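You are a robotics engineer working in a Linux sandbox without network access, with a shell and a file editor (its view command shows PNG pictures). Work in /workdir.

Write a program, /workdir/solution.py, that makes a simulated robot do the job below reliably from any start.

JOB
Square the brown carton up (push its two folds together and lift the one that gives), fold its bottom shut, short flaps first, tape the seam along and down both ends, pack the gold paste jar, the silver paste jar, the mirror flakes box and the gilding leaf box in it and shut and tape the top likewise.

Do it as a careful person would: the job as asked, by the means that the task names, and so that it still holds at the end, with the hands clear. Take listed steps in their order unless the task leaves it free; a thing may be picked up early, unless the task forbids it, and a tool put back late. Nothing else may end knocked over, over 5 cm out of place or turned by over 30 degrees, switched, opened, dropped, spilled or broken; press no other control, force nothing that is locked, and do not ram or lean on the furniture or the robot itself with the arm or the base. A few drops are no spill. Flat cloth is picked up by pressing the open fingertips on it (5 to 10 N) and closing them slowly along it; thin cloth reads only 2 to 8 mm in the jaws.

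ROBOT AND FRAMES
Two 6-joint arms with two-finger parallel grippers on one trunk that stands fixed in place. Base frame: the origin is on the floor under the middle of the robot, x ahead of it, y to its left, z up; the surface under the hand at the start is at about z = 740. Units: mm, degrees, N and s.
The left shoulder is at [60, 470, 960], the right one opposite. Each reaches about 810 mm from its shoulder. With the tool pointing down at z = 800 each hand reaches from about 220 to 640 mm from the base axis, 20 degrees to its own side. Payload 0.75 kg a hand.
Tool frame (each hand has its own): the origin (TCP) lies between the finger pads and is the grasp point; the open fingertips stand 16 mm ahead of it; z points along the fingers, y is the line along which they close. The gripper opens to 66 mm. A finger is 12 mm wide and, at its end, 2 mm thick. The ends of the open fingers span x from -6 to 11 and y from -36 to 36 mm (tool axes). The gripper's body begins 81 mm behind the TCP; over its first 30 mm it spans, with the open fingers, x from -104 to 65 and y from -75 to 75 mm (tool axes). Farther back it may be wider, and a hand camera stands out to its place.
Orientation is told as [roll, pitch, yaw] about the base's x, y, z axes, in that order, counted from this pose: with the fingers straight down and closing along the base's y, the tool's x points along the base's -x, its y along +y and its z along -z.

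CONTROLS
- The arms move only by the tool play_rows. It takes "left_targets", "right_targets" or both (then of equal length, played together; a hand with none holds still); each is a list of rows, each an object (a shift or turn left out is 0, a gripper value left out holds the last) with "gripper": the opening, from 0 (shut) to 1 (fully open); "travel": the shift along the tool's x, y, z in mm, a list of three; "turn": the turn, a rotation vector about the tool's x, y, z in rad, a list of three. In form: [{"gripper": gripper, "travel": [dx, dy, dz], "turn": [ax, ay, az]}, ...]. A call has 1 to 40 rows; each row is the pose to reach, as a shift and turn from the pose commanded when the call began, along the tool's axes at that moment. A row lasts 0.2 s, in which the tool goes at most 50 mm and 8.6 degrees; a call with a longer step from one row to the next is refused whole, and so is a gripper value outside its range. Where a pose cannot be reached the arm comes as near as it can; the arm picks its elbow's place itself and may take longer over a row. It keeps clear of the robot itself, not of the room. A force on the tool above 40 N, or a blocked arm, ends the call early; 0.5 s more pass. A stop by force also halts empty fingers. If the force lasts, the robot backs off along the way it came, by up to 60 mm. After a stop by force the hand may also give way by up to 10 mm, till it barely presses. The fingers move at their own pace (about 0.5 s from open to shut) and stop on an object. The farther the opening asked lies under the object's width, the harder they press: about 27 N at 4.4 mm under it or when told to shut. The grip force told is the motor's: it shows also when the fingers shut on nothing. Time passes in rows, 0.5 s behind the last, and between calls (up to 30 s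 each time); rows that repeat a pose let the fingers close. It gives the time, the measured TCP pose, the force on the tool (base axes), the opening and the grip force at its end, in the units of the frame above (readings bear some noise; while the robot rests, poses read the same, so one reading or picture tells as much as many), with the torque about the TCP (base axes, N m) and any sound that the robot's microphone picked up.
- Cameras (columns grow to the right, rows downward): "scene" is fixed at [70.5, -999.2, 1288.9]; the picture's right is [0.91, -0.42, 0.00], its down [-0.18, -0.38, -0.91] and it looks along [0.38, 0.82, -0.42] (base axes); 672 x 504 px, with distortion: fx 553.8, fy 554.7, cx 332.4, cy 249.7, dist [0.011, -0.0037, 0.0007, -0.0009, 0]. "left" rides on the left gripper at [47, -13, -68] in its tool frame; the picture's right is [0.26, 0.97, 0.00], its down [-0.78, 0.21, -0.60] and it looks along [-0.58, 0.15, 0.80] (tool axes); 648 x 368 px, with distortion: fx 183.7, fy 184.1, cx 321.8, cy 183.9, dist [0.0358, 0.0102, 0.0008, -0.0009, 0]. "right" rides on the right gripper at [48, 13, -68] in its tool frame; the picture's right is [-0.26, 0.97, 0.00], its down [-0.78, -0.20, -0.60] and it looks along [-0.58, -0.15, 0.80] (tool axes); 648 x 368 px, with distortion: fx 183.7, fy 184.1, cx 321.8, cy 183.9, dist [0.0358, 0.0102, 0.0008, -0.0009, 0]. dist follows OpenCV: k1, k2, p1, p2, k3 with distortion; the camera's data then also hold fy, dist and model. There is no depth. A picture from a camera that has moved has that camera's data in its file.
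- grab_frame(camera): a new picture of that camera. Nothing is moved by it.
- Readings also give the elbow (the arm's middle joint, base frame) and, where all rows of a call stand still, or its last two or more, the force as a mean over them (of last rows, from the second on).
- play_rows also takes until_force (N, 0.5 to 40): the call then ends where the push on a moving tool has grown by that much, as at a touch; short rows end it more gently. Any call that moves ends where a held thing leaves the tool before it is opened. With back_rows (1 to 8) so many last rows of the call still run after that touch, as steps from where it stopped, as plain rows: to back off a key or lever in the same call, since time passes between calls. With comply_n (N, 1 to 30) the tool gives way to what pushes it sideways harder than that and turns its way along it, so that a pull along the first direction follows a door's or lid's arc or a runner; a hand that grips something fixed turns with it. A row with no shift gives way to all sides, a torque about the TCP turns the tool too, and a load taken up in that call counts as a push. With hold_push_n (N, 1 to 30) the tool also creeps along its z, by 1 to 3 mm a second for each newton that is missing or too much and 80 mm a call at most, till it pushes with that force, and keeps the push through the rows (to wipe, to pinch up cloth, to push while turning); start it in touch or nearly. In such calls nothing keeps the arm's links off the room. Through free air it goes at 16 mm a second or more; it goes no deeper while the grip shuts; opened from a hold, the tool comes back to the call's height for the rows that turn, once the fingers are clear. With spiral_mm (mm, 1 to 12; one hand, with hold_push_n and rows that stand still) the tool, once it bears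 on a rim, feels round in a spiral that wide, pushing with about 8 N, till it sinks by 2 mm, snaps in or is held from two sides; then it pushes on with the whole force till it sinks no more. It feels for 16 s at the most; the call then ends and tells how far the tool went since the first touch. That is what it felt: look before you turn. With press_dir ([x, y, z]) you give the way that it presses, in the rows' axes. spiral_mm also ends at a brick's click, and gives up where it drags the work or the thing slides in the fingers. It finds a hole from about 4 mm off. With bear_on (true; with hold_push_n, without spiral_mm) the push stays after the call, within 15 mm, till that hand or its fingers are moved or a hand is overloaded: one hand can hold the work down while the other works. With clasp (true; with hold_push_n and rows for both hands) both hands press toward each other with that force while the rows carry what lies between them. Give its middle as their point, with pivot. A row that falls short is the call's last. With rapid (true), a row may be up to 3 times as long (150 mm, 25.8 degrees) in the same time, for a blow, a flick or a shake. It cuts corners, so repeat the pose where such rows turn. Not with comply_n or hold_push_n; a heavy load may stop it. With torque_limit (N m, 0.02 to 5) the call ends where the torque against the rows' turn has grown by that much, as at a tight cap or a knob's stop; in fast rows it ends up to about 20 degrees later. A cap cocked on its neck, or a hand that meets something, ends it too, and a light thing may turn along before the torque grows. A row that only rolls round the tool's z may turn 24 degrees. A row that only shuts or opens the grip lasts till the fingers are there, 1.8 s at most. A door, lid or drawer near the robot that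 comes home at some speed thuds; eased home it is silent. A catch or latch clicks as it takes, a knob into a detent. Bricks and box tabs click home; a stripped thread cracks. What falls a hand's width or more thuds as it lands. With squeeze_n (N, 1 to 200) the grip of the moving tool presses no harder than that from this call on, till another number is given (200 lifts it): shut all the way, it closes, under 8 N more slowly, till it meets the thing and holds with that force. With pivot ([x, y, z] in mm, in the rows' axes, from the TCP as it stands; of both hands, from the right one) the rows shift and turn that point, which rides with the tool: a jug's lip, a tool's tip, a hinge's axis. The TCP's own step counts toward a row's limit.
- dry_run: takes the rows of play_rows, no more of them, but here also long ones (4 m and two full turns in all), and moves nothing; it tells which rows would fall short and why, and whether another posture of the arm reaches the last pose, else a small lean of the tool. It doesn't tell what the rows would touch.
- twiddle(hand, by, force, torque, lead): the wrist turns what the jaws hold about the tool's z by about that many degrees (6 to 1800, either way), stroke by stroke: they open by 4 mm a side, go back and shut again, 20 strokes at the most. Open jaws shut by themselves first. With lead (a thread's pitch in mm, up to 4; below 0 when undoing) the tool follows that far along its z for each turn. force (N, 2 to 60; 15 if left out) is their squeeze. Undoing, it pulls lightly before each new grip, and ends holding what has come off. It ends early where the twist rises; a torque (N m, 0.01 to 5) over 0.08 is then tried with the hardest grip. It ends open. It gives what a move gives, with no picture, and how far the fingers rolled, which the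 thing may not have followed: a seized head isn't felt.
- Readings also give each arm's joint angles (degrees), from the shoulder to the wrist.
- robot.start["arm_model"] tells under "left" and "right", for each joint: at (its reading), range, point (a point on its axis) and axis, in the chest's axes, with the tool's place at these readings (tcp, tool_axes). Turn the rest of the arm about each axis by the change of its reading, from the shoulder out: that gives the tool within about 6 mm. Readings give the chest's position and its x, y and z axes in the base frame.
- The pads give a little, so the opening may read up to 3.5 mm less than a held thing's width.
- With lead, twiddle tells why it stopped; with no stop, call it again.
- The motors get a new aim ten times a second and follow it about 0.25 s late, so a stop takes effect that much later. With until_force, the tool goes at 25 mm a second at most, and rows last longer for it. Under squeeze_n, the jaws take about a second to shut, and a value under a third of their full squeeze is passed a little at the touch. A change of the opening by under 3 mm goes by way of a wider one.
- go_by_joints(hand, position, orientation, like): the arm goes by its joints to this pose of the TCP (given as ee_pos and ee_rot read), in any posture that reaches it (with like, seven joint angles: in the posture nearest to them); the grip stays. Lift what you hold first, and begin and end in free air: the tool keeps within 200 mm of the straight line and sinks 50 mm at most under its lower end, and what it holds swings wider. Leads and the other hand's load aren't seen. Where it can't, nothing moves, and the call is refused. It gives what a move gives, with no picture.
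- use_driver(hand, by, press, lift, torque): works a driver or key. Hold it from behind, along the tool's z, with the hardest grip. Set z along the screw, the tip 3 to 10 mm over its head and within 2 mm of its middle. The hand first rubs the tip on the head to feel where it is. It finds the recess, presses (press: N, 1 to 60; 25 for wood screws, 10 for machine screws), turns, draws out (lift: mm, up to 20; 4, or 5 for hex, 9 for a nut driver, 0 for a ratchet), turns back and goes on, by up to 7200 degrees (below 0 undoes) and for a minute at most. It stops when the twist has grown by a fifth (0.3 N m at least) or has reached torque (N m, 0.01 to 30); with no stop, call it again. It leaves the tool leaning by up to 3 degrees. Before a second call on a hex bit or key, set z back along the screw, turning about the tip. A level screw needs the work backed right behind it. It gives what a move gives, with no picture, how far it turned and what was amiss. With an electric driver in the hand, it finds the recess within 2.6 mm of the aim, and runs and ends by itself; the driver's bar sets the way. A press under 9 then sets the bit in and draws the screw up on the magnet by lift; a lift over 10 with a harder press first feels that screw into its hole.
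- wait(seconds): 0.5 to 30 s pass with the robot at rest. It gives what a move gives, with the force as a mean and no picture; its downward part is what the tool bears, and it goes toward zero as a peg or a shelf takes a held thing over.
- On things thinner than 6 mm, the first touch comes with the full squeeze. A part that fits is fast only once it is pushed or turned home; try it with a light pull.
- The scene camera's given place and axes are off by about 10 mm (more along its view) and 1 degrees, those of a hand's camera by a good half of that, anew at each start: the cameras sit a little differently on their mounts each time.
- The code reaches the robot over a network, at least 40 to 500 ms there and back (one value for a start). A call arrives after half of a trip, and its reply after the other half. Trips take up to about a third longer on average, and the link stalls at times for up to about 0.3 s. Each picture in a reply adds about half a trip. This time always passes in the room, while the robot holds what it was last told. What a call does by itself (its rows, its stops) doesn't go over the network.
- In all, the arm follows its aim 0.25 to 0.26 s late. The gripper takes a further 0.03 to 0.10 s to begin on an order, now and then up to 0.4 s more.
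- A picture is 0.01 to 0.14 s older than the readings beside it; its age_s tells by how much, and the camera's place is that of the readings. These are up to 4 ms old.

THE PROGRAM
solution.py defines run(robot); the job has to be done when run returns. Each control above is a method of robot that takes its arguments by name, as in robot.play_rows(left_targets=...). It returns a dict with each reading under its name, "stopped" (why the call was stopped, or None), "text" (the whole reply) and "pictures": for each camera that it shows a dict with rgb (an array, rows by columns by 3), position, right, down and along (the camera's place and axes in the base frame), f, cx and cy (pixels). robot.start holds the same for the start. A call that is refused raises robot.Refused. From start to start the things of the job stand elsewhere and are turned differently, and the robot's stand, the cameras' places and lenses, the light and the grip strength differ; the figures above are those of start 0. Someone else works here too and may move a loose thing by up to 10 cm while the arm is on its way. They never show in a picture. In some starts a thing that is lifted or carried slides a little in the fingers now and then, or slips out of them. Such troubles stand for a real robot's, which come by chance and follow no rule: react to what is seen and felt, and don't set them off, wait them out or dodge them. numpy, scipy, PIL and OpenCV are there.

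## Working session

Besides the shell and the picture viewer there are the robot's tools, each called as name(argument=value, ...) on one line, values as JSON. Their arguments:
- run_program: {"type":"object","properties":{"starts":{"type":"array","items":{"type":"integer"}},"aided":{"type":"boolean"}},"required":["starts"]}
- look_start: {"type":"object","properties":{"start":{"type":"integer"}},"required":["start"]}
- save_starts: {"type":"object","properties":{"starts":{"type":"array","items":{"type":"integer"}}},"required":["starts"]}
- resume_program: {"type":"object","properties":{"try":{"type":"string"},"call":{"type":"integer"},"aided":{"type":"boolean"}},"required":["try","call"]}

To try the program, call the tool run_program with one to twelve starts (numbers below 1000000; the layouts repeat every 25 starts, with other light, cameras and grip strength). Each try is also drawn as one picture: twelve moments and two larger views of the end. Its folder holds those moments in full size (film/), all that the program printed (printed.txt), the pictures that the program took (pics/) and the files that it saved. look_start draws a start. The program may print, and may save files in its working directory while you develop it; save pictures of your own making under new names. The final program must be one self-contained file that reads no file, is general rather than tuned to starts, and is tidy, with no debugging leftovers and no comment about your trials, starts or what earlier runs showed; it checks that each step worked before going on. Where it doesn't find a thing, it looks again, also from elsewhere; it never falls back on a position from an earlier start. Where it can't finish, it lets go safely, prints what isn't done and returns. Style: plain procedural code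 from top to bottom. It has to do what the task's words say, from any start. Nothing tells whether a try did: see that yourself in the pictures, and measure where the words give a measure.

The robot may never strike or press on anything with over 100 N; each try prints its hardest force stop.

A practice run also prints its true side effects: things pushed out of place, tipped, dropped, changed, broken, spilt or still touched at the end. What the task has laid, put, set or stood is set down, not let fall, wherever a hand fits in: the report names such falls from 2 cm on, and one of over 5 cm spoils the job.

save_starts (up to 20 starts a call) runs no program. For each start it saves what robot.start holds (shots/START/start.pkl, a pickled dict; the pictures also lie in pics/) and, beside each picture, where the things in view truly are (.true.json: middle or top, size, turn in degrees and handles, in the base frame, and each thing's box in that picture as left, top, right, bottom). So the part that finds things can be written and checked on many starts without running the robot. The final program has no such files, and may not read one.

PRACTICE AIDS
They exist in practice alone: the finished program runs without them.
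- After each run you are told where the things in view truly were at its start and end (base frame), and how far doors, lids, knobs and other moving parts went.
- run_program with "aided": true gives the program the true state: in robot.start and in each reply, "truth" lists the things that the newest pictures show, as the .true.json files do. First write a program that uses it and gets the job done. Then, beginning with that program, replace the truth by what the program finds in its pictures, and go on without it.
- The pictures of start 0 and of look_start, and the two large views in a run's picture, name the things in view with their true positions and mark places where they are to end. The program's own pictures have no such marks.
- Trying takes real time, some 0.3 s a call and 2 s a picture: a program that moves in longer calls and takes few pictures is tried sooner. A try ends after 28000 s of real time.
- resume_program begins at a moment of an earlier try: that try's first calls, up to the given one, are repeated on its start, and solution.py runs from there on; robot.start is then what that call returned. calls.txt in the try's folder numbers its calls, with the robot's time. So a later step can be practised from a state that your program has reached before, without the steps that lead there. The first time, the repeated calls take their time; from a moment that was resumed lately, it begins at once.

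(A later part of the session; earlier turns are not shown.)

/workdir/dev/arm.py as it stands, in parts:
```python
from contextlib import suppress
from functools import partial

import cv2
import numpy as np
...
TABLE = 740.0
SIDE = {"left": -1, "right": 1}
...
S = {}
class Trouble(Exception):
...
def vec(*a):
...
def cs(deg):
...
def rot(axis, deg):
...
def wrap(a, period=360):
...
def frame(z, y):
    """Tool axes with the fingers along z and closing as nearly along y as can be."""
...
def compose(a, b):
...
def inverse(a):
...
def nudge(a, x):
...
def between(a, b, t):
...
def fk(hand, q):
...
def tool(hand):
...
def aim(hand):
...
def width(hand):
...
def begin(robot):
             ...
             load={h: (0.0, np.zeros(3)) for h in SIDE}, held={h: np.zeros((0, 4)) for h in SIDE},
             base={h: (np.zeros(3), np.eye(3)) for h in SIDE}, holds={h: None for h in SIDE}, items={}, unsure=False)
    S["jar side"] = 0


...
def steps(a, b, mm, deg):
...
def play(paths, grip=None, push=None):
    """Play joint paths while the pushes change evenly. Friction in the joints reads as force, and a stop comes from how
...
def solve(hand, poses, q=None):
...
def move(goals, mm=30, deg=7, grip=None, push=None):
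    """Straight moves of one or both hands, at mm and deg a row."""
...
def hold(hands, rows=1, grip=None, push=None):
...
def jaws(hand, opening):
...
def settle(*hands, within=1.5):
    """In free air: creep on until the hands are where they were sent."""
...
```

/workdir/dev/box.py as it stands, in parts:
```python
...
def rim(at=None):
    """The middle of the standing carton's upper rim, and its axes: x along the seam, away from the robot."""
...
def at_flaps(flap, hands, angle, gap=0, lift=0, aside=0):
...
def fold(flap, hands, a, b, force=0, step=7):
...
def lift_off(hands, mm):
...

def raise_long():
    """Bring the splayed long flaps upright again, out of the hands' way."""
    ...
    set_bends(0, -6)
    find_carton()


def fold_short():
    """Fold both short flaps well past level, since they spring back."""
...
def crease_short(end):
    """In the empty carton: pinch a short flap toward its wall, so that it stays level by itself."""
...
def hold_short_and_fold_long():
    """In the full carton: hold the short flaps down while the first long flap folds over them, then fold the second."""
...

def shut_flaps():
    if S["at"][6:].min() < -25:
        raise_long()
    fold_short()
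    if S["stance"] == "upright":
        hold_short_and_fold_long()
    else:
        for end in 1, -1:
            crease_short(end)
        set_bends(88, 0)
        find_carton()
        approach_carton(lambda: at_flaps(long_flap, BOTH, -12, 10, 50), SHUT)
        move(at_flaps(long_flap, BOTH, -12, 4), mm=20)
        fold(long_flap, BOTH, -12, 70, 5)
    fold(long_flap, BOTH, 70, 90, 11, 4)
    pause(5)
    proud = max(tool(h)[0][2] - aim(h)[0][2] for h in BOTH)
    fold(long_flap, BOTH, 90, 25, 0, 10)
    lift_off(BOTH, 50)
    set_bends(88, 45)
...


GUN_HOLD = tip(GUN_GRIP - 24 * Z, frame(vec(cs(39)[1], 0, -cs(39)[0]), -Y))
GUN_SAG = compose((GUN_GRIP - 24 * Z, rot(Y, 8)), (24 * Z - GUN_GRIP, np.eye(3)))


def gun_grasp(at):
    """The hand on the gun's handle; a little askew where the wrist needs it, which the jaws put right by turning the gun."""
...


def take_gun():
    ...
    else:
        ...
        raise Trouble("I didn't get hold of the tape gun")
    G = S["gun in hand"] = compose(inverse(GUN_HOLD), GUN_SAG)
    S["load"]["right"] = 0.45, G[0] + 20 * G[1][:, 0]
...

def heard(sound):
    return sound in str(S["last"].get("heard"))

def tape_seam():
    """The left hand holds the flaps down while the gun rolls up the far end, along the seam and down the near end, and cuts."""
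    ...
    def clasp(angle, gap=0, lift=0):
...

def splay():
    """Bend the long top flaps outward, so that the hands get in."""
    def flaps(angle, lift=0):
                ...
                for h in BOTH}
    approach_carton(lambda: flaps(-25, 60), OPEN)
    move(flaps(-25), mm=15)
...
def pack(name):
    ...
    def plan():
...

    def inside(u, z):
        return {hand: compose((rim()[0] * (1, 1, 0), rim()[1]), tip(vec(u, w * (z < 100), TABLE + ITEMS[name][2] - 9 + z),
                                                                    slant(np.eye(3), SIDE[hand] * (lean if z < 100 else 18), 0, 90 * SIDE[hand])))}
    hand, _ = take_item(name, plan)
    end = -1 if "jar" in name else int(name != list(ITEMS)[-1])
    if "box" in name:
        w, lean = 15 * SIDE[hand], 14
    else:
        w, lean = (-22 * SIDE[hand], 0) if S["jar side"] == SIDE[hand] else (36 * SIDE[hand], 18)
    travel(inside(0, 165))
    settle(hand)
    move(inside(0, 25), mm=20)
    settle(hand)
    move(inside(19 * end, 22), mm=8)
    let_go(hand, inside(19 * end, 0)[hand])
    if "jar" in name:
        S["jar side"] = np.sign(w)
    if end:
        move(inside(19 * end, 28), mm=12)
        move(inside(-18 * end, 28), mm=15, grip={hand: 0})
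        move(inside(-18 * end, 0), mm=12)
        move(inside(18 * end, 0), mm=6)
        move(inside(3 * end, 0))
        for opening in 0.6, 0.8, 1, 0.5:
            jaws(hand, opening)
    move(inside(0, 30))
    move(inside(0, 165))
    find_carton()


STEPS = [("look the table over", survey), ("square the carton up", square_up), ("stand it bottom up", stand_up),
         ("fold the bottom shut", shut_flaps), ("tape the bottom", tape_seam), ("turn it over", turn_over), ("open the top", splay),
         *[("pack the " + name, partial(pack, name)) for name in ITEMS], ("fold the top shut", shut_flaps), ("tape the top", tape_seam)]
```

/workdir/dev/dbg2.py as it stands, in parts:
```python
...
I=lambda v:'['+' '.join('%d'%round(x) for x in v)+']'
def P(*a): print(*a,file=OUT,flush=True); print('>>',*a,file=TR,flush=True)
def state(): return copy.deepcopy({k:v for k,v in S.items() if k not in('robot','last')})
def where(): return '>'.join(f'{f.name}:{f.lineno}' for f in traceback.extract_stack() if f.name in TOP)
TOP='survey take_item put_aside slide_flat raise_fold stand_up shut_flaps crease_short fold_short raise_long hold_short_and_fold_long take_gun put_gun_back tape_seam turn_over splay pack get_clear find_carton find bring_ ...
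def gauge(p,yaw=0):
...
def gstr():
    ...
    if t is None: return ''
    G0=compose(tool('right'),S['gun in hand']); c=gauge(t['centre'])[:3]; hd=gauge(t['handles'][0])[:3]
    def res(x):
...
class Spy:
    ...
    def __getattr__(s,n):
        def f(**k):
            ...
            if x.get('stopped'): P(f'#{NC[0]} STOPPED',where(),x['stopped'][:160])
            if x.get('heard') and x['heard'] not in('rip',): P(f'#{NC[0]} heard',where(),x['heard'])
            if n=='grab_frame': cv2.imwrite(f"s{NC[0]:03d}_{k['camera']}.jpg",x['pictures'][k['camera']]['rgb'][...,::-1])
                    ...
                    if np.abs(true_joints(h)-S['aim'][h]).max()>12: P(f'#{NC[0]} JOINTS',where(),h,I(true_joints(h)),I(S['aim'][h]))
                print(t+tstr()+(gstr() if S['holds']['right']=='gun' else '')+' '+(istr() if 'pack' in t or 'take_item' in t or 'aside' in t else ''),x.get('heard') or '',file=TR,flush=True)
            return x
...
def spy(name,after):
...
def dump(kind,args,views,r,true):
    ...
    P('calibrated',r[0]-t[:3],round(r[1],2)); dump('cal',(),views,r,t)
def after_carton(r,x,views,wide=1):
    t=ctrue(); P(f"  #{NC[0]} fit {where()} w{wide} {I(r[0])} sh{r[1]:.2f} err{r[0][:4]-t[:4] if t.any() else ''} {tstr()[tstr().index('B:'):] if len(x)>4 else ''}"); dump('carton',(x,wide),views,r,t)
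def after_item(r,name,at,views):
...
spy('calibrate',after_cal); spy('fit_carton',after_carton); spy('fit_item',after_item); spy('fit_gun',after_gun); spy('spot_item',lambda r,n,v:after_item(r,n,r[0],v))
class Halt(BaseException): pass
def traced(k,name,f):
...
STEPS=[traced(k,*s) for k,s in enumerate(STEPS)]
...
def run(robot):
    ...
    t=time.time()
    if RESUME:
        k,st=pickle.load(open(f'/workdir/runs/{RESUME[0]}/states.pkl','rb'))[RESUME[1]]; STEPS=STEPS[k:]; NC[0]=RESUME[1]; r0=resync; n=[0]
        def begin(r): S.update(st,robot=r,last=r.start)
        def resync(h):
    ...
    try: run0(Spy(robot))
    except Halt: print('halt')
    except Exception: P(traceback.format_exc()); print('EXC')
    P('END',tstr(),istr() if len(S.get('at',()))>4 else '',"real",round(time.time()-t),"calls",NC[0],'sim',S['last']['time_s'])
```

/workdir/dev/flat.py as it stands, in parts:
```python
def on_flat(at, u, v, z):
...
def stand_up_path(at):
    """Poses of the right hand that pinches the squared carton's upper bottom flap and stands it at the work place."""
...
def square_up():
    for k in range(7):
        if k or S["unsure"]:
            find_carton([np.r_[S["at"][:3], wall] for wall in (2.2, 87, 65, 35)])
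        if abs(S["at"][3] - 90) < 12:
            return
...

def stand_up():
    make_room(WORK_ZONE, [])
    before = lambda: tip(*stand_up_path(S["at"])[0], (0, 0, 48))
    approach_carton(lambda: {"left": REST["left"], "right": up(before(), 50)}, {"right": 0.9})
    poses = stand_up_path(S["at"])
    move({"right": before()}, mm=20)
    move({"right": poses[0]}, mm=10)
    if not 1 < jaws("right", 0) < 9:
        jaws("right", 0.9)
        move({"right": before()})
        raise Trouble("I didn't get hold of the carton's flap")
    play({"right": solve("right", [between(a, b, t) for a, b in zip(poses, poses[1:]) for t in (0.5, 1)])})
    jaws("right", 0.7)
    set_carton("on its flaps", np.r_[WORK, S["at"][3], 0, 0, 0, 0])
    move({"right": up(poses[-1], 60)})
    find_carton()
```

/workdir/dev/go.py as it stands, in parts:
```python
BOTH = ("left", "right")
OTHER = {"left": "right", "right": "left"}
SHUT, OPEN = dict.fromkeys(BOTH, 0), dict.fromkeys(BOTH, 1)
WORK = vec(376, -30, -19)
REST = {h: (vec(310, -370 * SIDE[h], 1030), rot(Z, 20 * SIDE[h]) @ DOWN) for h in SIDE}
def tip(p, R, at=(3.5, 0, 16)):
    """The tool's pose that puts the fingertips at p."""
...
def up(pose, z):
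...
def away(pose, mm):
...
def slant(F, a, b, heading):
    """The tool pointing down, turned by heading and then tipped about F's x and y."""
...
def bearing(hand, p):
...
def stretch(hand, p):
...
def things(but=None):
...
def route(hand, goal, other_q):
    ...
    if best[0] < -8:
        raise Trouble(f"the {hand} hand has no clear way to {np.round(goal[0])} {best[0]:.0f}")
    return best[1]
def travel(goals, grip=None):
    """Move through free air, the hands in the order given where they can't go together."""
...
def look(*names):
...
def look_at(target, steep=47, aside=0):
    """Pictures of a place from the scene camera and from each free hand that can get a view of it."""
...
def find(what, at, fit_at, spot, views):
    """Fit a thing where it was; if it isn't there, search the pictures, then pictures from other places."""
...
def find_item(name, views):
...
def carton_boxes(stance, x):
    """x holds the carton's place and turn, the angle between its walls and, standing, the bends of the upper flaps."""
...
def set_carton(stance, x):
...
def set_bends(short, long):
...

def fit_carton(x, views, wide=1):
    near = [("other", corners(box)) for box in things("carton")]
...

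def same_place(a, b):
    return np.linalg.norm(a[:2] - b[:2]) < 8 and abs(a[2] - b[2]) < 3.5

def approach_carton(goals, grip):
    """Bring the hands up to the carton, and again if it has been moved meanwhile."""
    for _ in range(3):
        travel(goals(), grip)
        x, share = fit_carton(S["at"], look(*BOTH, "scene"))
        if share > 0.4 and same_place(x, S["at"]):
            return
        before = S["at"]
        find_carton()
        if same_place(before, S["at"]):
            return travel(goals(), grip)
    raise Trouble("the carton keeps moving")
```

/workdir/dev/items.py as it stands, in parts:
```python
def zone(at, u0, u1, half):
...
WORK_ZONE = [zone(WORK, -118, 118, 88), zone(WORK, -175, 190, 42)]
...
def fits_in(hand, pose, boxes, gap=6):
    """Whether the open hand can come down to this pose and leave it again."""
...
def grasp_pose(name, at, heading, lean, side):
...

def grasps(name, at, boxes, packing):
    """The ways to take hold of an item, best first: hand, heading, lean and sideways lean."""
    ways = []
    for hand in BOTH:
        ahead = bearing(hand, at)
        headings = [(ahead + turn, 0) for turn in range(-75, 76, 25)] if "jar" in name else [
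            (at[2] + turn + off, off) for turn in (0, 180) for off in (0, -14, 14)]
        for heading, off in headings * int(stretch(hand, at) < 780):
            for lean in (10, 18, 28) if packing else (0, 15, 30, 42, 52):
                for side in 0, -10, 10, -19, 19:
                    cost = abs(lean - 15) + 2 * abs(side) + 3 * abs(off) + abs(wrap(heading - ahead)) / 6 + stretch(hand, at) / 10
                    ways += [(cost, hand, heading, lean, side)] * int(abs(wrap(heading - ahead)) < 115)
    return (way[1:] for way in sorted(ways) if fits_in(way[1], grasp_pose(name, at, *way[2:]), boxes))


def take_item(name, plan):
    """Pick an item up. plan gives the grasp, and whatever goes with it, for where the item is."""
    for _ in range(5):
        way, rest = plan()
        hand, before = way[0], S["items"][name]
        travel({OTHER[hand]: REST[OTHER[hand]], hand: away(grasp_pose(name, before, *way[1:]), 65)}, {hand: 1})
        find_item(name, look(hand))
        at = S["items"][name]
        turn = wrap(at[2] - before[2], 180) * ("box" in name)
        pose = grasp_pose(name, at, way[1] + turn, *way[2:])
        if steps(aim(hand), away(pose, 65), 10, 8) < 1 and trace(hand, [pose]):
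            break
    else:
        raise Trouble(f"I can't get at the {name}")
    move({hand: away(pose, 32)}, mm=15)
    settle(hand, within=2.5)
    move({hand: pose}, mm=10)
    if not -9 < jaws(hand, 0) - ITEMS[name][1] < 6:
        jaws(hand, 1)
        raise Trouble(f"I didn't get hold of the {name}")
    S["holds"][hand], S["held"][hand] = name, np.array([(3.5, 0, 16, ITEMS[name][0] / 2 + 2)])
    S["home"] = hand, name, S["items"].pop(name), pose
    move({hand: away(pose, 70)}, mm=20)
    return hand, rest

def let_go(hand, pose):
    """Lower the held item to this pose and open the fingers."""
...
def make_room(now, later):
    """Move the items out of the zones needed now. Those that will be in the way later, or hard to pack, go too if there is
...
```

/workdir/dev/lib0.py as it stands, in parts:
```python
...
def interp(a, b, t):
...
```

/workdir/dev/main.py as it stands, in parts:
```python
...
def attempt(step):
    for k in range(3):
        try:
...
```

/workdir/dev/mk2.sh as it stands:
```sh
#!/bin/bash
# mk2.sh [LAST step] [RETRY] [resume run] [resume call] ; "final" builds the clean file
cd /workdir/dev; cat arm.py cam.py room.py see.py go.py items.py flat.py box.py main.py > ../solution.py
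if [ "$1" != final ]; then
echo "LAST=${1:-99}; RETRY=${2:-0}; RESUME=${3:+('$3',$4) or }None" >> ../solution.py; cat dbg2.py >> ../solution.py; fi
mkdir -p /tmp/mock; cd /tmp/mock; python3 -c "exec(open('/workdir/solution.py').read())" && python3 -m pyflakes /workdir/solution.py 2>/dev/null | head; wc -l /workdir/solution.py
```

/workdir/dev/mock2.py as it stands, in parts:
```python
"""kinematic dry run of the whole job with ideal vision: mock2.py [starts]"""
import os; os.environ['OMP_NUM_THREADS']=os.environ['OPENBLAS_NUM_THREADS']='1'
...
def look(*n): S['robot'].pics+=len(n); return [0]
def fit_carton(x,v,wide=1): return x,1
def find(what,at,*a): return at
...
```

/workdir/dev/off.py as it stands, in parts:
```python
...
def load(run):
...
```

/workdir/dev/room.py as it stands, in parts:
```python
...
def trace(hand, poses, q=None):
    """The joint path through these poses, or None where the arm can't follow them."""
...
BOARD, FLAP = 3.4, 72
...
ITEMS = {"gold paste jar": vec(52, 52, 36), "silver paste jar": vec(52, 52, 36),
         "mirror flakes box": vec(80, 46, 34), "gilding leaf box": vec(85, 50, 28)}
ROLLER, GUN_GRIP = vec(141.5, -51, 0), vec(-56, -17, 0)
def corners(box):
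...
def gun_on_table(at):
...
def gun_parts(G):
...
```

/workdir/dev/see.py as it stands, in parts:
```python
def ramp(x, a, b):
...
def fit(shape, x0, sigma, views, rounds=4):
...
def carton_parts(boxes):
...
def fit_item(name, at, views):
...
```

```bash
cd /workdir/dev; mkdir -p old; cp arm.py go.py items.py flat.py box.py main.py old/; python3 - <<'E'
def sub(f,a,b):
    s=open(f).read(); assert s.count(a)==1,(f,a,s.count(a)); open(f,'w').write(s.replace(a,b))
def cut(f,a,b,new):
    s=open(f).read(); i=s.index(a); j=s.index(b,i) if b else len(s); open(f,'w').write(s[:i]+new+s[j:])
open('ed.py','w').write('''def sub(f,a,b):
    s=open(f).read(); assert s.count(a)==1,(f,a,s.count(a)); open(f,'w').write(s.replace(a,b))
def cut(f,a,b,new):
    s=open(f).read(); i=s.index(a); j=s.index(b,i) if b else len(s); open(f,'w').write(s[:i]+new+s[j:])
''')
sub('arm.py','''items={}, unsure=False)
    S["jar side"] = 0''','''items={}, packed={}, maybe=[])''')
sub('go.py',' {best[0]:.0f}")','")')
cut('go.py','def fit_carton','def same_place','''def fit_carton(stance, x, views, wide=1):
    near = [("other", corners(box)) for box in things("carton")]
    sigma = np.r_[7 * wide, 7 * wide, 2.5 * wide**0.7, 3 if x[3] > 10 else 0.5, 7, 7, 7, 7][:len(x)]
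    return fit(lambda v: carton_parts(carton_boxes(stance, v)) + near, x, sigma, views, 5 if wide == 1 else 10)


def find_carton():
    """Measure the carton from both sides, starting from how it should be or else from how it may be."""
    stance, at = S["stance"], S["at"]
    others = [np.r_[at[:3], wall] for wall in (2.2, 87, 65, 35)] if stance == "lying" else [
        np.r_[at[:4], a, a, b, c] for a, b, c in ((0, 0, 0), (80, 0, 0), (88, 45, 45), (88, 40, 0), (90, 90, 90), (0, -54, -54))]
    guesses = [(stance, at, 1), (stance, at, 3), *[(*m, 5) for m in S["maybe"]], *[(stance, x, 3) for x in others], (stance, at, 8)]
    for steep, aside in (47, 0), (62, 20), (40, -20):
        views = look_at(np.mean([box[0] for box in S["carton"]], 0), steep, aside)
        fits = []
        for stance, x, wide in guesses:
            fits.append((stance, *fit_carton(stance, x, views, wide)))
            if fits[-1][2] > 0.7:
                break
        stance, x, share = max(fits, key=lambda f: f[2])
        if share > 0.5:
            S["maybe"] = []
            return set_carton(stance, x)
    raise Trouble("the carton isn't as it should be")


''')
cut('go.py','def approach_carton',None,'''def approach_carton(goals, grip):
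    """Bring the hands up to the carton, and again if it has been moved meanwhile."""
    for _ in range(3):
        travel(goals(), grip)
        x, share = fit_carton(S["stance"], S["at"], look(*BOTH, "scene"))
        if share > 0.4 and same_place(x, S["at"]):
            return
        before = S["at"]
        find_carton()
        if same_place(before, S["at"]):
            return travel(goals(), grip)
    raise Trouble("the carton keeps moving")
''')
sub('flat.py','''        if k or S["unsure"]:
            find_carton([np.r_[S["at"][:3], wall] for wall in (2.2, 87, 65, 35)])
''','''        if k:
            find_carton()
''')
cut('flat.py','def stand_up():',None,'''def stand_up():
    def before():
        return tip(*stand_up_path(S["at"])[0], (0, 0, 48))
    if S["stance"] != "lying":
        return
    make_room(WORK_ZONE, [])
    approach_carton(lambda: {"left": REST["left"], "right": up(before(), 50)}, {"right": 0.9})
    poses, wall = stand_up_path(S["at"]), S["at"][3]
    move({"right": before()}, mm=20)
    move({"right": poses[0]}, mm=10)
    if not 1 < jaws("right", 0) < 9:
        jaws("right", 0.9)
        move({"right": before()})
        raise Trouble("I didn't get hold of the carton's flap")
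    S["holds"]["right"] = "carton"
    try:
        play({"right": solve("right", [between(a, b, t) for a, b in zip(poses, poses[1:]) for t in (0.5, 1)])})
    finally:
        p, R = aim("right")
        grip = np.r_[p[:2], wrap(np.degrees(np.arctan2(R[1, 0], R[0, 0])) + 140) - 140]
        set_carton("on its flaps", np.r_[on_flat(grip, 0, -71.7, 0)[:2], grip[2] + 180, wall, 0, 0, 0, 0])
        S["maybe"] = [("lying", np.r_[on_flat(grip, 0, v, 0)[:2], grip[2], wall]) for v in (100, 20, -60, -140)]
        S["holds"]["right"] = None
        jaws("right", 0.7)
    move({"right": up(poses[-1], 60)})
    find_carton()
    if S["stance"] == "lying":
        raise Trouble("the carton didn't stay standing")
''')
cut('box.py','def raise_long','def raise_long','''def clasp(at, angle, gap=0, lift=0):
    """The open hands on the long walls of the carton, which is turned end over end by angle from standing bottom up."""
    T = rot(Y, angle)
    low = min((T @ vec(x, 0, z))[2] for x in (-104, 104) for z in (-92, 73.3))
    c, s = cs(np.interp(angle, [0, 180], [22, -37]))
    return {h: compose((vec(at[0], at[1], TABLE - low + lift), rot(Z, at[2])),
                       tip(-SIDE[h] * (73.4 + gap + 5.5 * abs(s)) * Y, T @ frame(vec(0, SIDE[h] * c, -s), -SIDE[h] * X))) for h in BOTH}


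def squeeze(at, force):
    return {h: force * SIDE[h] * rot(Z, at[2])[:, 1] for h in BOTH}


def take_carton(angle, force):
    approach_carton(lambda: clasp(S["at"], angle, 40, 40), OPEN)
    move(clasp(S["at"], angle, 10))
    settle(*BOTH)
    move(clasp(S["at"], angle), mm=3)
    hold(BOTH, 3, push=squeeze(S["at"], force))


def leave_carton(angle):
    move(clasp(WORK, angle, 20), mm=5, push=squeeze(WORK, 0))
    move(clasp(WORK, angle, 60, 130))
    find_carton()


def bring_back():
    """Slide the standing carton to the work place if it has strayed."""
    angle = 180 * (S["stance"] == "upright")
    for _ in range(2):
        if np.linalg.norm(S["at"][:2] - WORK[:2]) > 20 or abs(S["at"][2] - WORK[2]) > 11:
            make_room(WORK_ZONE + [zone(S["at"], -118, 118, 88)], [])
            take_carton(angle, 4 + len(S["packed"]) * 1.5)
            move(clasp(WORK, angle), mm=6, deg=2, push=squeeze(WORK, 4 + len(S["packed"]) * 1.5))
            set_carton(S["stance"], np.r_[WORK, S["at"][3:]])
            leave_carton(angle)


''')
cut('box.py','def shut_flaps','    fold(long_flap, BOTH, 70, 90','''def shut_flaps():
    if S["at"][6:].min() < -25:
        raise_long()
    bring_back()
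    still_open = S["at"][6:].max() < 30
    if still_open:
        fold_short()
    if still_open and S["packed"]:
        hold_short_and_fold_long()
    else:
        if still_open:
            for end in 1, -1:
                crease_short(end)
            set_bends(88, 0)
            find_carton()
        approach_carton(lambda: at_flaps(long_flap, BOTH, -12, 10, 50), SHUT)
        move(at_flaps(long_flap, BOTH, -12, 4), mm=20)
        fold(long_flap, BOTH, -12, 70, 5)
''')
cut('box.py','GUN_SAG =','def gun_grasp','''GUN_HELD = compose(inverse(GUN_HOLD), compose((GUN_GRIP - 24 * Z, rot(Y, 8)), (24 * Z - GUN_GRIP, np.eye(3))))


def gun_in_hand(shift, turn):
    """The gun's pose in the tool's frame, sagging under its weight, if it has slid and turned so much in the fingers."""
    R = rot(turn, 1)
    return compose(GUN_HELD, (GUN_GRIP + shift - R @ GUN_GRIP, R))


def check_gun(*cameras):
    """See how the gun sits in the fingers."""
    def shape(x):
        return gun_parts(compose(hand, gun_in_hand(x[:3], x[3:])))
    views, hand = look(*cameras), tool("right")
    x, share = max((fit(shape, vec(0, 0, z, 0, 0, 0), vec(6, 2, 8, 2, 3, 3), views, 7) for z in (0, -28)), key=lambda f: f[1])
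    if share > 0.4:
        S["slid"] = (x[:3] + (rot(x[3:] * (1, 1, 0), 1) - np.eye(3)) @ (ROLLER - GUN_GRIP)) * (1, 0, 1)
        if np.linalg.norm(x[:3]) > 15:
            raise Trouble("the tape gun has slid in the fingers")


''')
cut('box.py','    G = S["gun in hand"]','def heard','''    S.setdefault("gun's place", S["gun"])
    S["holds"]["right"], S["slid"] = "gun", np.zeros(3)
    p, R = GUN_HELD
    S["load"]["right"] = 0.45, p + 20 * R[:, 0]
    S["held"]["right"] = np.array([np.r_[p + R @ vec(x, y, 0), r] for x, y, r in ((-135, -17, 22), (36, 8, 58), (125, -40, 36))])
    move({"right": up(pose, 50)}, mm=7)
    check_gun("right", "scene")


def put_gun_back():
    at = S["gun's place"]
    pose = nudge(gun_grasp(at + (0, 0, 4)), np.r_[-rot(Z, at[2]) @ S["slid"], 0, 0, 0])
    if width("right") > 12:
        travel({"right": up(pose, 55)})
        move({"right": up(pose, 35)}, mm=8)
        S["load"]["right"] = 0.2, S["load"]["right"][1]
        move({"right": pose}, mm=5)
        S["gun"] = at
    S["load"]["right"], S["holds"]["right"], S["held"]["right"] = (0.0, np.zeros(3)), None, np.zeros((0, 4))
    jaws("right", 0.8)
    lift_off(["right"], 62)
    S["gun"] = find("tape gun", S["gun"], fit_gun, spot_gun, look("right"))


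def roller_at(x, z, pitch, slack=0, aside=0):
    """The right hand's goal that puts the gun's roller at x along the seam and z over it. pitch is the gun's, and slack
    is how far it has turned in the fingers under the push."""
    c, s = cs(pitch)
    R = np.column_stack([vec(-c, 0, s), vec(-s, 0, -c), -Y])
    gun = vec(x, -aside - 2, z + BOARD) - R @ ROLLER, R
    return {"right": compose(rim(), compose(gun, inverse(gun_in_hand(S["slid"], slack * Z))))}


''')
cut('box.py','def tape_seam','def splay','''def roll(x, z, pitch, slack, push=(0, 0), mm=5):
    """Roll on with this push along the seam and upward. Tells whether tape was heard coming off the roll."""
    move(roller_at(x, z, pitch, slack), mm=mm, deg=3, push={"right": rim()[1] @ vec(push[0], 0, push[1])})
    if heard("snap"):
        raise Trouble("the tape tore off early")
    return heard("rip")


def lay_tape():
    """The left hand holds the flaps down while the gun rolls up the far end, along the seam and down the near end, and cuts.
    The gun's side plate would catch on the near wall's edge, so the roller passes that at a distance."""
    def across(z):
        return {"left": compose(rim(), tip(vec(-30, 0, z + BOARD), frame(vec(cs(50)[1], 0, -cs(50)[0]), Y), (9, 0, 16)))}

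    def beside(z):
        return {"left": tip(rim()[0] + rim()[1] @ vec(0, 58, z + BOARD), frame(vec(0, -cs(62)[1], -cs(62)[0]), X), (9, 0, 16))}
    approach_carton(lambda: {**across(85), **roller_at(145, -40, -100, aside=60)}, {"left": 1})
    check_gun(*BOTH, "scene")
    settle("left")
    move(across(2), mm=6, push={"left": -8 * Z})
    move(across(-1), mm=1, push={"left": -16 * Z})
    roll(130, -54, -97, 0, mm=12)
    roll(110, -54, -102, 6, (-7, 0), 3)
    if not roll(109, -2, -102, 6, (-8, 0)) | roll(105, 12, -104, 6, (-8, 0)):
        raise Trouble("the tape didn't stick")
    roll(88, 13, -104, 6, (-2, -2), 4)
    roll(78, 11, -106, 6, (0, -7), 3)
    roll(41, 11, -106, 6, (0, -8))
    move(across(40), mm=10, push={"left": 0 * Z})
    set_bends(90, 90)
    travel(beside(35), {"left": 0})
    move(beside(-1), mm=4, push={"left": -16 * Z})
    if not roll(-85, 11, -106, 6, (0, -8), 6):
        raise Trouble("the tape didn't stick")
    roll(-99, 11, -140, 6, (0, -8), 10)
    roll(-104, 12, -140, 0)
    roll(-130, 8, -145, 0)
    roll(-132, -25, -149, 0)
    roll(-121, -26, -149, 0)
    roll(-116, -25, -145, -6, (5, 0), 3)
    roll(-116, -46, -145, -6, (5, 0))
    for pitch in -135, -128, -120, -112, -104:
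        move(roller_at(-116 - 0.3 * max(0, pitch + 132), -42, pitch, -6), mm=10, deg=3)
        if heard("snap"):
            break
    else:
        raise Trouble("the tape wasn't cut")
    move(roller_at(-145, -41, -125, -3), mm=8, push={"right": 0 * Z})
    move(roller_at(-140, 60, -100))
    lift_off(["left"], 40)
    travel({"left": REST["left"]})


def tape_seam():
    if S.get("taped") != S["stance"]:
        bring_back()
        take_gun()
        lay_tape()
        S["taped"] = S["stance"]
        put_gun_back()
    find_carton()
    if S["at"][6:].min() < 72:
        S["taped"] = None
        raise Trouble("the tape doesn't hold the flaps")
    if steps(gun_on_table(S["gun"]), gun_on_table(S["gun's place"]), 30, 20) > 1:
        take_gun()
        put_gun_back()


def turn_over():
    """Clasp the long walls between the open hands and turn the carton end over end onto its taped bottom."""
    def turned(angle):
        place = start[:2] + (WORK[:2] - start[:2]) * ramp(angle, 0, 120)
        return clasp(np.r_[place, np.interp(angle, [0, 70, 140, 180], [start[2], -8, -8, WORK[2]])], angle, 0, 42)
    if S["stance"] == "upright":
        return
    take_carton(0, 12)
    start, end = S["at"], np.r_[WORK, 90, 0, 0, 0, 0]
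    S["maybe"] = [("upright", end), ("on its flaps", start)]
    move(turned(0), mm=5)
    play({h: solve(h, [turned(a)[h] for a in range(0, 181, 4)]) for h in BOTH}, push=squeeze(WORK, 12))
    move(clasp(WORK, 180), mm=3)
    set_carton("upright", end)
    leave_carton(180)
    if S["stance"] != "upright":
        raise Trouble("the carton didn't turn over")


''')
sub('box.py','''    approach_carton(lambda: flaps(-25, 60), OPEN)''','''    if S["at"][6:].min() > -25:
        bring_back()
    approach_carton(lambda: flaps(-25, 60), OPEN)''')
cut('box.py','    def inside(u, z):','STEPS =','''    def inside(u, z):
        hand, w, lean = S["packed"][name]
        return {hand: compose((rim()[0] * (1, 1, 0), rim()[1]), tip(vec(u, w * (z < 100), TABLE + ITEMS[name][2] - 9 + z),
                                                                    slant(np.eye(3), SIDE[hand] * (lean if z < 100 else 18), 0, 90 * SIDE[hand])))}
    end = -1 if "jar" in name else int(name != list(ITEMS)[-1])
    if name in S["items"]:
        hand, _ = take_item(name, plan)
        w, lean = (15, 14) if "box" in name else (36, 18)
        if "jar" in name and any(other != name and place[1] * SIDE[hand] > 0 for other, place in S["packed"].items()):
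            w, lean = -21, np.interp(stretch(hand, rim()[0]), [575, 640], [0, 20])
        S["packed"][name] = hand, w * SIDE[hand], lean
        travel(inside(0, 165))
        settle(hand, within=3)
        move(inside(0, 25), mm=20)
        settle(hand, within=2.5)
        move(inside(19 * end, 22), mm=8)
        let_go(hand, inside(19 * end, 0)[hand])
        move(inside(19 * end, 28), mm=12)
    else:
        hand = S["packed"][name][0]
        travel({OTHER[hand]: REST[OTHER[hand]], **inside(0, 165)})
        move(inside(0, 30), mm=20)
    if end:
        move(inside(-18 * end, 28), mm=15, grip={hand: 0})
        move(inside(-18 * end, 0), mm=12)
        move(inside(18 * end, 0), mm=6)
        move(inside(3 * end, 0))
        for opening in 0.6, 0.8, 1, 0.5:
            jaws(hand, opening)
    move(inside(0, 30))
    move(inside(0, 165))
    find_carton()


''')
cut('items.py','def grasps','    S["holds"][hand], S["held"][hand] = name','''def grasps(name, at, boxes, packing):
    """The ways to take hold of an item, best first: hand, heading, lean and sideways lean."""
    ways = []
    for hand in (hand for hand in BOTH if stretch(hand, at) < 780):
        ahead = bearing(hand, at)
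        headings = [(ahead + turn, 0) for turn in range(-140, 141, 20)] if "jar" in name else [
            (at[2] + turn + off, off) for turn in (0, 180) for off in (0, -14, 14)]
        for (heading, off), lean, side in product(headings, (10, 18, 28) if packing else (-15, 0, 15, 30, 42, 52), (0, -10, 10, -19, 19)):
            turn = abs(wrap(heading - ahead))
            cost = abs(lean - 15) + 2 * abs(side) + 3 * abs(off) + turn / 6 + max(turn - 80, 0) / 2 + stretch(hand, at) / 10
            ways.append((cost, hand, heading, lean, side))
    return (way[1:] for way in sorted(ways) if fits_in(way[1], grasp_pose(name, at, *way[2:]), boxes))


def take_item(name, plan):
    """Pick an item up. plan gives the grasp, and whatever goes with it, for where the item is."""
    for _ in range(6):
        way, rest = plan()
        hand, before = way[0], S["items"][name]
        travel({OTHER[hand]: REST[OTHER[hand]], hand: away(grasp_pose(name, before, *way[1:]), 65)}, {hand: 1})
        find_item(name, look(hand))
        at = S["items"][name]
        turn = wrap(at[2] - before[2], 180) * ("box" in name)
        pose = grasp_pose(name, at, way[1] + turn, *way[2:])
        if steps(aim(hand), away(pose, 65), 10, 8) > 1 or not trace(hand, [pose]):
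            continue
        move({hand: away(pose, 32)}, mm=15)
        settle(hand, within=2.5)
        fit_item(name, at, look(hand))
        move({hand: pose}, mm=10)
        fit_item(name, at, look(hand))
        if tool(hand)[0][2] - pose[0][2] < 8 and -9 < jaws(hand, 0) - ITEMS[name][1] < 6:
            break
        jaws(hand, 1)
        move({hand: away(pose, 65)}, mm=20)
        find_item(name, look(hand))
    else:
        raise Trouble(f"I didn't get hold of the {name}")
''')
sub('arm.py','from functools import partial\n','from functools import partial\nfrom itertools import product\n')
sub('main.py','for k in range(3):','for k in range(4):')
sub('dbg2.py',"G0=compose(tool('right'),S['gun in hand'])","G0=compose(tool('right'),GUN_HELD)")
sub('dbg2.py',"def after_carton(r,x,views,wide=1):","def after_carton(r,stance,x,views,wide=1):")
sub('dbg2.py',"dump('carton',(x,wide)","dump('carton',(stance,x,wide)")
sub('dbg2.py',"class Halt","spy('check_gun',lambda r,*c:P(f'  #{NC[0]} slid',I(S['slid']),gstr()))\nclass Halt")
sub('dbg2.py',"def begin(r): S.update(st,robot=r,last=r.start)","def begin(r): S.update(packed={},maybe=[]); S.update(st,robot=r,last=r.start)")
sub('dbg2.py',"x['heard'] not in('rip',)","x['heard'].replace('rip','').strip(', ')")
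sub('dbg2.py',"def where(): return '>'.join(f'{f.name}:{f.lineno}' for f in traceback.extract_stack() if f.name in TOP)","def where():\n    fs=[f for f in traceback.extract_stack() if f.name in TOP]; return '>'.join(f.name[:4] for f in fs[:-1])+''.join(f'>{f.name}:{f.lineno}' for f in fs[-1:])")
sub('dbg2.py',"'pack' in t or 'take_item' in t or 'aside' in t","'pack' in t or 'take_item' in t or 'put_aside' in t")
sub('mock2.py',"def fit_carton(x,v,wide=1): return x,1","def fit_carton(s,x,v,wide=1): return x,1\ndef check_gun(*c): pass\ndef fit_item(n,at,v): return at,1\ndef heard(s): return s=='rip' or 'roll' not in where()")
E
./mk2.sh; time python3 mock2.py 5 7
```

```text
1922 /workdir/solution.py
L5 cpu7 sim728 calls288 pics111 [sil l [276 121]>[340 170]]; [gil r [ 559 -103]>[ 550 -180]]; [raise [ 349 -132  -85]]; arms5 tape_seam>lay_tape>travel:294; arms2 shut_flaps>hold_short_and_fold_long:139; arms4 shut_flaps>hold_short_and_fold_long>fold:37; arms3 tape_seam>lay_tape>travel:294
L7 cpu6 sim710 calls278 pics107 [gol l [341 169]>[290 170]]; [raise [355 -38 -97]]
real	0m7.164s
user	0m13.258s
sys	0m0.171s
```

```bash
cd /workdir/dev; python3 - <<'E'
exec(open('ed.py').read())
cut('dbg2.py','    if RESUME:','        def begin(r)','''    if robot.start['time_s']>1:
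        import glob,re
        c=[(f,int(n)) for f in glob.glob('/workdir/runs/0[4-9]*/out.txt')+glob.glob('/workdir/runs/1*/out.txt') for n,s in re.findall(r'== #(\\d+) (\\d+)s',open(f).read()) if abs(int(s)-robot.start['time_s'])<3]
        c=[(pickle.load(open(f.replace('out.txt','states.pkl'),'rb'))[n],n,f) for f,n in sorted(c)]
        (k,st),NC[0],f=min(c,key=lambda c:sum(np.linalg.norm(fk(h,c[0][1]['aim'][h]-c[0][1]['offset'][h])[0]-robot.start[h+'_ee_pos']) for h in SIDE))
        P('resumed',f); STEPS=STEPS[k:]; r0=resync; n=[0]
''')
sub('dbg2.py',"    except Halt: print('halt')\n","    except Halt: print('halt')\n")
sub('dbg2.py',"    P('END',","""    if INSPECT and not any(S['holds'].values()):
        o,F=rim(); travel(REST,OPEN)
        for u,w,hd in (150,-70,145),(-160,-30,10): travel({'right':(o+F@vec(u,w,25),slant(F,0,0,hd))}); cv2.imwrite(f'end{u}.png',look('right')[0]['rgb'][...,::-1])
    P('END',""")
sub('mk2.sh','''RESUME=${3:+('$3',$4) or }None''','INSPECT=${3:-0}')
E
./mk2.sh 4 0 1
```

```text
1929 /workdir/solution.py
```

resume_program(try="047_start55", call=146, aided=true)

```text
start 55: the program ran to its end; ended at 378 s after 66 calls; force stops 0; side effects: none; picture: runs/048_start55/film.png
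truly, at the start (base frame, mm): brown carton middle [350.0, -120.0, 742.0], turned -85.0 degrees; gold paste jar middle [514.0, 111.0, 758.0], turned 76.0 degrees; brown carton inside top [310.0, -123.0, 813.0], turned -85.0 degrees; silver paste jar middle [278.0, 116.0, 758.0], turned 64.0 degrees; mirror flakes box middle [611.0, 84.0, 757.0], turned 2.0 degrees; gilding leaf box middle [560.0, -101.0, 754.0], turned -116.0 degrees; brown carton back wall middle [362.0, -259.0, 751.0], turned to 178.0 degrees (shut 90.0, open 0.0); brown carton back bottom flap middle [281.0, -266.0, 751.0], turned to 0.0 degrees (shut 90.0, open 0.0); brown carton back top flap middle [443.0, -252.0, 751.0], turned to 0.0 degrees (shut 90.0, open 0.0); brown carton left wall middle [347.0, -90.0, 748.0], turned to 2.0 degrees (shut 90.0, open 0.0); brown carton left top flap middle [424.0, -83.0, 748.0], turned to 0.0 degrees (shut 90.0, open 0.0); brown carton front bottom flap middle [269.0, -126.0, 742.0], turned to 0.0 degrees (shut 90.0, open 0.0); brown carton left bottom flap middle [270.0, -96.0, 748.0], turned to 0.0 degrees (shut 90.0, open 0.0); brown carton front top flap middle [431.0, -113.0, 742.0], turned to 0.0 degrees (shut 90.0, open 0.0); red tape gun middle [450.0, -538.0, 769.0], turned 3.0 degrees
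truly, at the end (base frame, mm): brown carton middle [399.0, 35.0, 856.0], turned 168.0 degrees; gold paste jar middle [514.0, 111.0, 758.0], turned 76.0 degrees; brown carton inside top [385.0, -36.0, 896.0], turned 168.0 degrees; silver paste jar middle [343.0, 168.0, 758.0], turned 75.0 degrees; mirror flakes box middle [611.0, 84.0, 757.0], turned 2.0 degrees; gilding leaf box middle [552.0, -178.0, 754.0], turned -150.0 degrees; brown carton right wall middle [285.0, -15.0, 856.0], turned to 90.0 degrees (shut 90.0, open 0.0); brown carton right bottom flap middle [320.0, -22.0, 898.0], turned to 89.6 degrees (shut 90.0, open 0.0); brown carton right top flap middle [285.0, -15.0, 779.0], turned to -0.0 degrees (shut 90.0, open 0.0); brown carton back bottom flap middle [377.0, -71.0, 902.0], turned to 89.5 degrees (shut 90.0, open 0.0); brown carton front bottom flap middle [392.0, 0.0, 902.0], turned to 89.4 degrees (shut 90.0, open 0.0); brown carton back wall middle [370.0, -106.0, 856.0], turned to 90.0 degrees (shut 90.0, open 0.0); brown carton back top flap middle [370.0, -106.0, 775.0], turned to 0.3 degrees (shut 90.0, open 0.0); brown carton left bottom flap middle [449.0, -49.0, 898.0], turned to 89.6 degrees (shut 90.0, open 0.0); brown carton front top flap middle [399.0, 34.0, 775.0], turned to 0.8 degrees (shut 90.0, open 0.0); brown carton left wall middle [484.0, -56.0, 856.0], turned to 90.0 degrees (shut 90.0, open 0.0)
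truly, parts that move: brown carton back wall turns from 90 (shut) to 0 (open) degrees: 178 at the start, 45 to 178 on the way, 90 at the end; brown carton back bottom flap turns from 90 (shut) to 0 (open) degrees: 0 at the start, -9.1 to 90.4 on the way, 89.5 at the end; brown carton back top flap turns from 90 (shut) to 0 (open) degrees: 0 at the start, -1.1 to 0.6 on the way, 0.3 at the end; brown carton left wall turns from 90 (shut) to 0 (open) degrees: 2 at the start, 2 to 135 on the way, 90 at the end; brown carton left top flap turns from 90 (shut) to 0 (open) degrees: 0 at the start, 0 to 0 on the way, -0 at the end; brown carton front bottom flap turns from 90 (shut) to 0 (open) degrees: 0 at the start, -1.3 to 90.3 on the way, 89.4 at the end; brown carton left bottom flap turns from 90 (shut) to 0 (open) degrees: 0 at the start, 0 to 155.5 on the way, 89.6 at the end; brown carton front top flap turns from 90 (shut) to 0 (open) degrees: 0 at the start, 0 to 2.1 on the way, 0.8 at the end
halt
```

resume_program(try="047_start50", call=169, aided=true)

```text
start 50: the program ran to its end; ended at 443 s after 64 calls; force stops 0; side effects: none; picture: runs/049_start50/film.png
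truly, at the start (base frame, mm): gold paste jar middle [598.0, 205.0, 758.0], turned -50.0 degrees; brown carton inside top [293.0, -78.0, 813.0], turned -74.0 degrees; silver paste jar middle [368.0, 260.0, 758.0], turned -60.0 degrees; mirror flakes box middle [598.0, 105.0, 757.0], turned -165.0 degrees; gilding leaf box middle [406.0, 113.0, 754.0], turned -152.0 degrees; brown carton left wall middle [323.0, -38.0, 748.0], turned to 2.0 degrees (shut 90.0, open 0.0); brown carton back wall middle [371.0, -202.0, 751.0], turned to 178.0 degrees (shut 90.0, open 0.0); brown carton left bottom flap middle [248.0, -60.0, 748.0], turned to 0.0 degrees (shut 90.0, open 0.0); brown carton front bottom flap middle [253.0, -90.0, 742.0], turned to 0.0 degrees (shut 90.0, open 0.0); brown carton left top flap middle [397.0, -17.0, 748.0], turned to 0.0 degrees (shut 90.0, open 0.0); brown carton front top flap middle [409.0, -44.0, 742.0], turned to 0.0 degrees (shut 90.0, open 0.0); brown carton back bottom flap middle [293.0, -224.0, 751.0], turned to 0.0 degrees (shut 90.0, open 0.0); brown carton back top flap middle [449.0, -179.0, 751.0], turned to 0.0 degrees (shut 90.0, open 0.0); brown carton right wall middle [379.0, -231.0, 744.0], turned to 2.0 degrees (shut 90.0, open 0.0); brown carton right bottom flap middle [305.0, -252.0, 744.0], turned to -0.0 degrees (shut 90.0, open 0.0); brown carton right top flap middle [454.0, -209.0, 744.0], turned to -0.0 degrees (shut 90.0, open 0.0)
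truly, at the end (base frame, mm): brown carton middle [401.0, 34.0, 856.0], turned 164.0 degrees; gold paste jar middle [598.0, 205.0, 758.0], turned -50.0 degrees; brown carton inside top [381.0, -35.0, 896.0], turned 164.0 degrees; silver paste jar middle [368.0, 260.0, 758.0], turned -60.0 degrees; mirror flakes box middle [598.0, 105.0, 757.0], turned -165.0 degrees; gilding leaf box middle [493.0, 215.0, 754.0], turned 149.0 degrees; brown carton right wall middle [284.0, -8.0, 856.0], turned to 90.3 degrees (shut 90.0, open 0.0); brown carton right bottom flap middle [318.0, -17.0, 898.0], turned to 90.0 degrees (shut 90.0, open 0.0); brown carton back bottom flap middle [373.0, -70.0, 902.0], turned to 90.2 degrees (shut 90.0, open 0.0); brown carton right top flap middle [284.0, -8.0, 779.0], turned to 0.0 degrees (shut 90.0, open 0.0); brown carton front bottom flap middle [391.0, 0.0, 902.0], turned to 90.3 degrees (shut 90.0, open 0.0); brown carton back wall middle [363.0, -104.0, 856.0], turned to 89.7 degrees (shut 90.0, open 0.0); brown carton back top flap middle [363.0, -104.0, 775.0], turned to 0.4 degrees (shut 90.0, open 0.0); brown carton left bottom flap middle [446.0, -53.0, 898.0], turned to 90.0 degrees (shut 90.0, open 0.0); brown carton front top flap middle [401.0, 34.0, 775.0], turned to 0.7 degrees (shut 90.0, open 0.0); brown carton left wall middle [480.0, -62.0, 856.0], turned to 90.3 degrees (shut 90.0, open 0.0)
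truly, parts that move: brown carton left wall turns from 90 (shut) to 0 (open) degrees: 2 at the start, 2 to 135 on the way, 90.3 at the end; brown carton back wall turns from 90 (shut) to 0 (open) degrees: 178 at the start, 45 to 178 on the way, 89.7 at the end; brown carton left bottom flap turns from 90 (shut) to 0 (open) degrees: 0 at the start, 0 to 156.2 on the way, 90 at the end; brown carton front bottom flap turns from 90 (shut) to 0 (open) degrees: 0 at the start, 0 to 90.3 on the way, 90.3 at the end; brown carton left top flap turns from 90 (shut) to 0 (open) degrees: 0 at the start, 0 to 0 on the way, 0 at the end; brown carton front top flap turns from 90 (shut) to 0 (open) degrees: 0 at the start, 0 to 1.9 on the way, 0.7 at the end; brown carton back bottom flap turns from 90 (shut) to 0 (open) degrees: 0 at the start, -7.1 to 90.4 on the way, 90.2 at the end; brown carton back top flap turns from 90 (shut) to 0 (open) degrees: 0 at the start, -0.8 to 0.9 on the way, 0.4 at the end
halt
```

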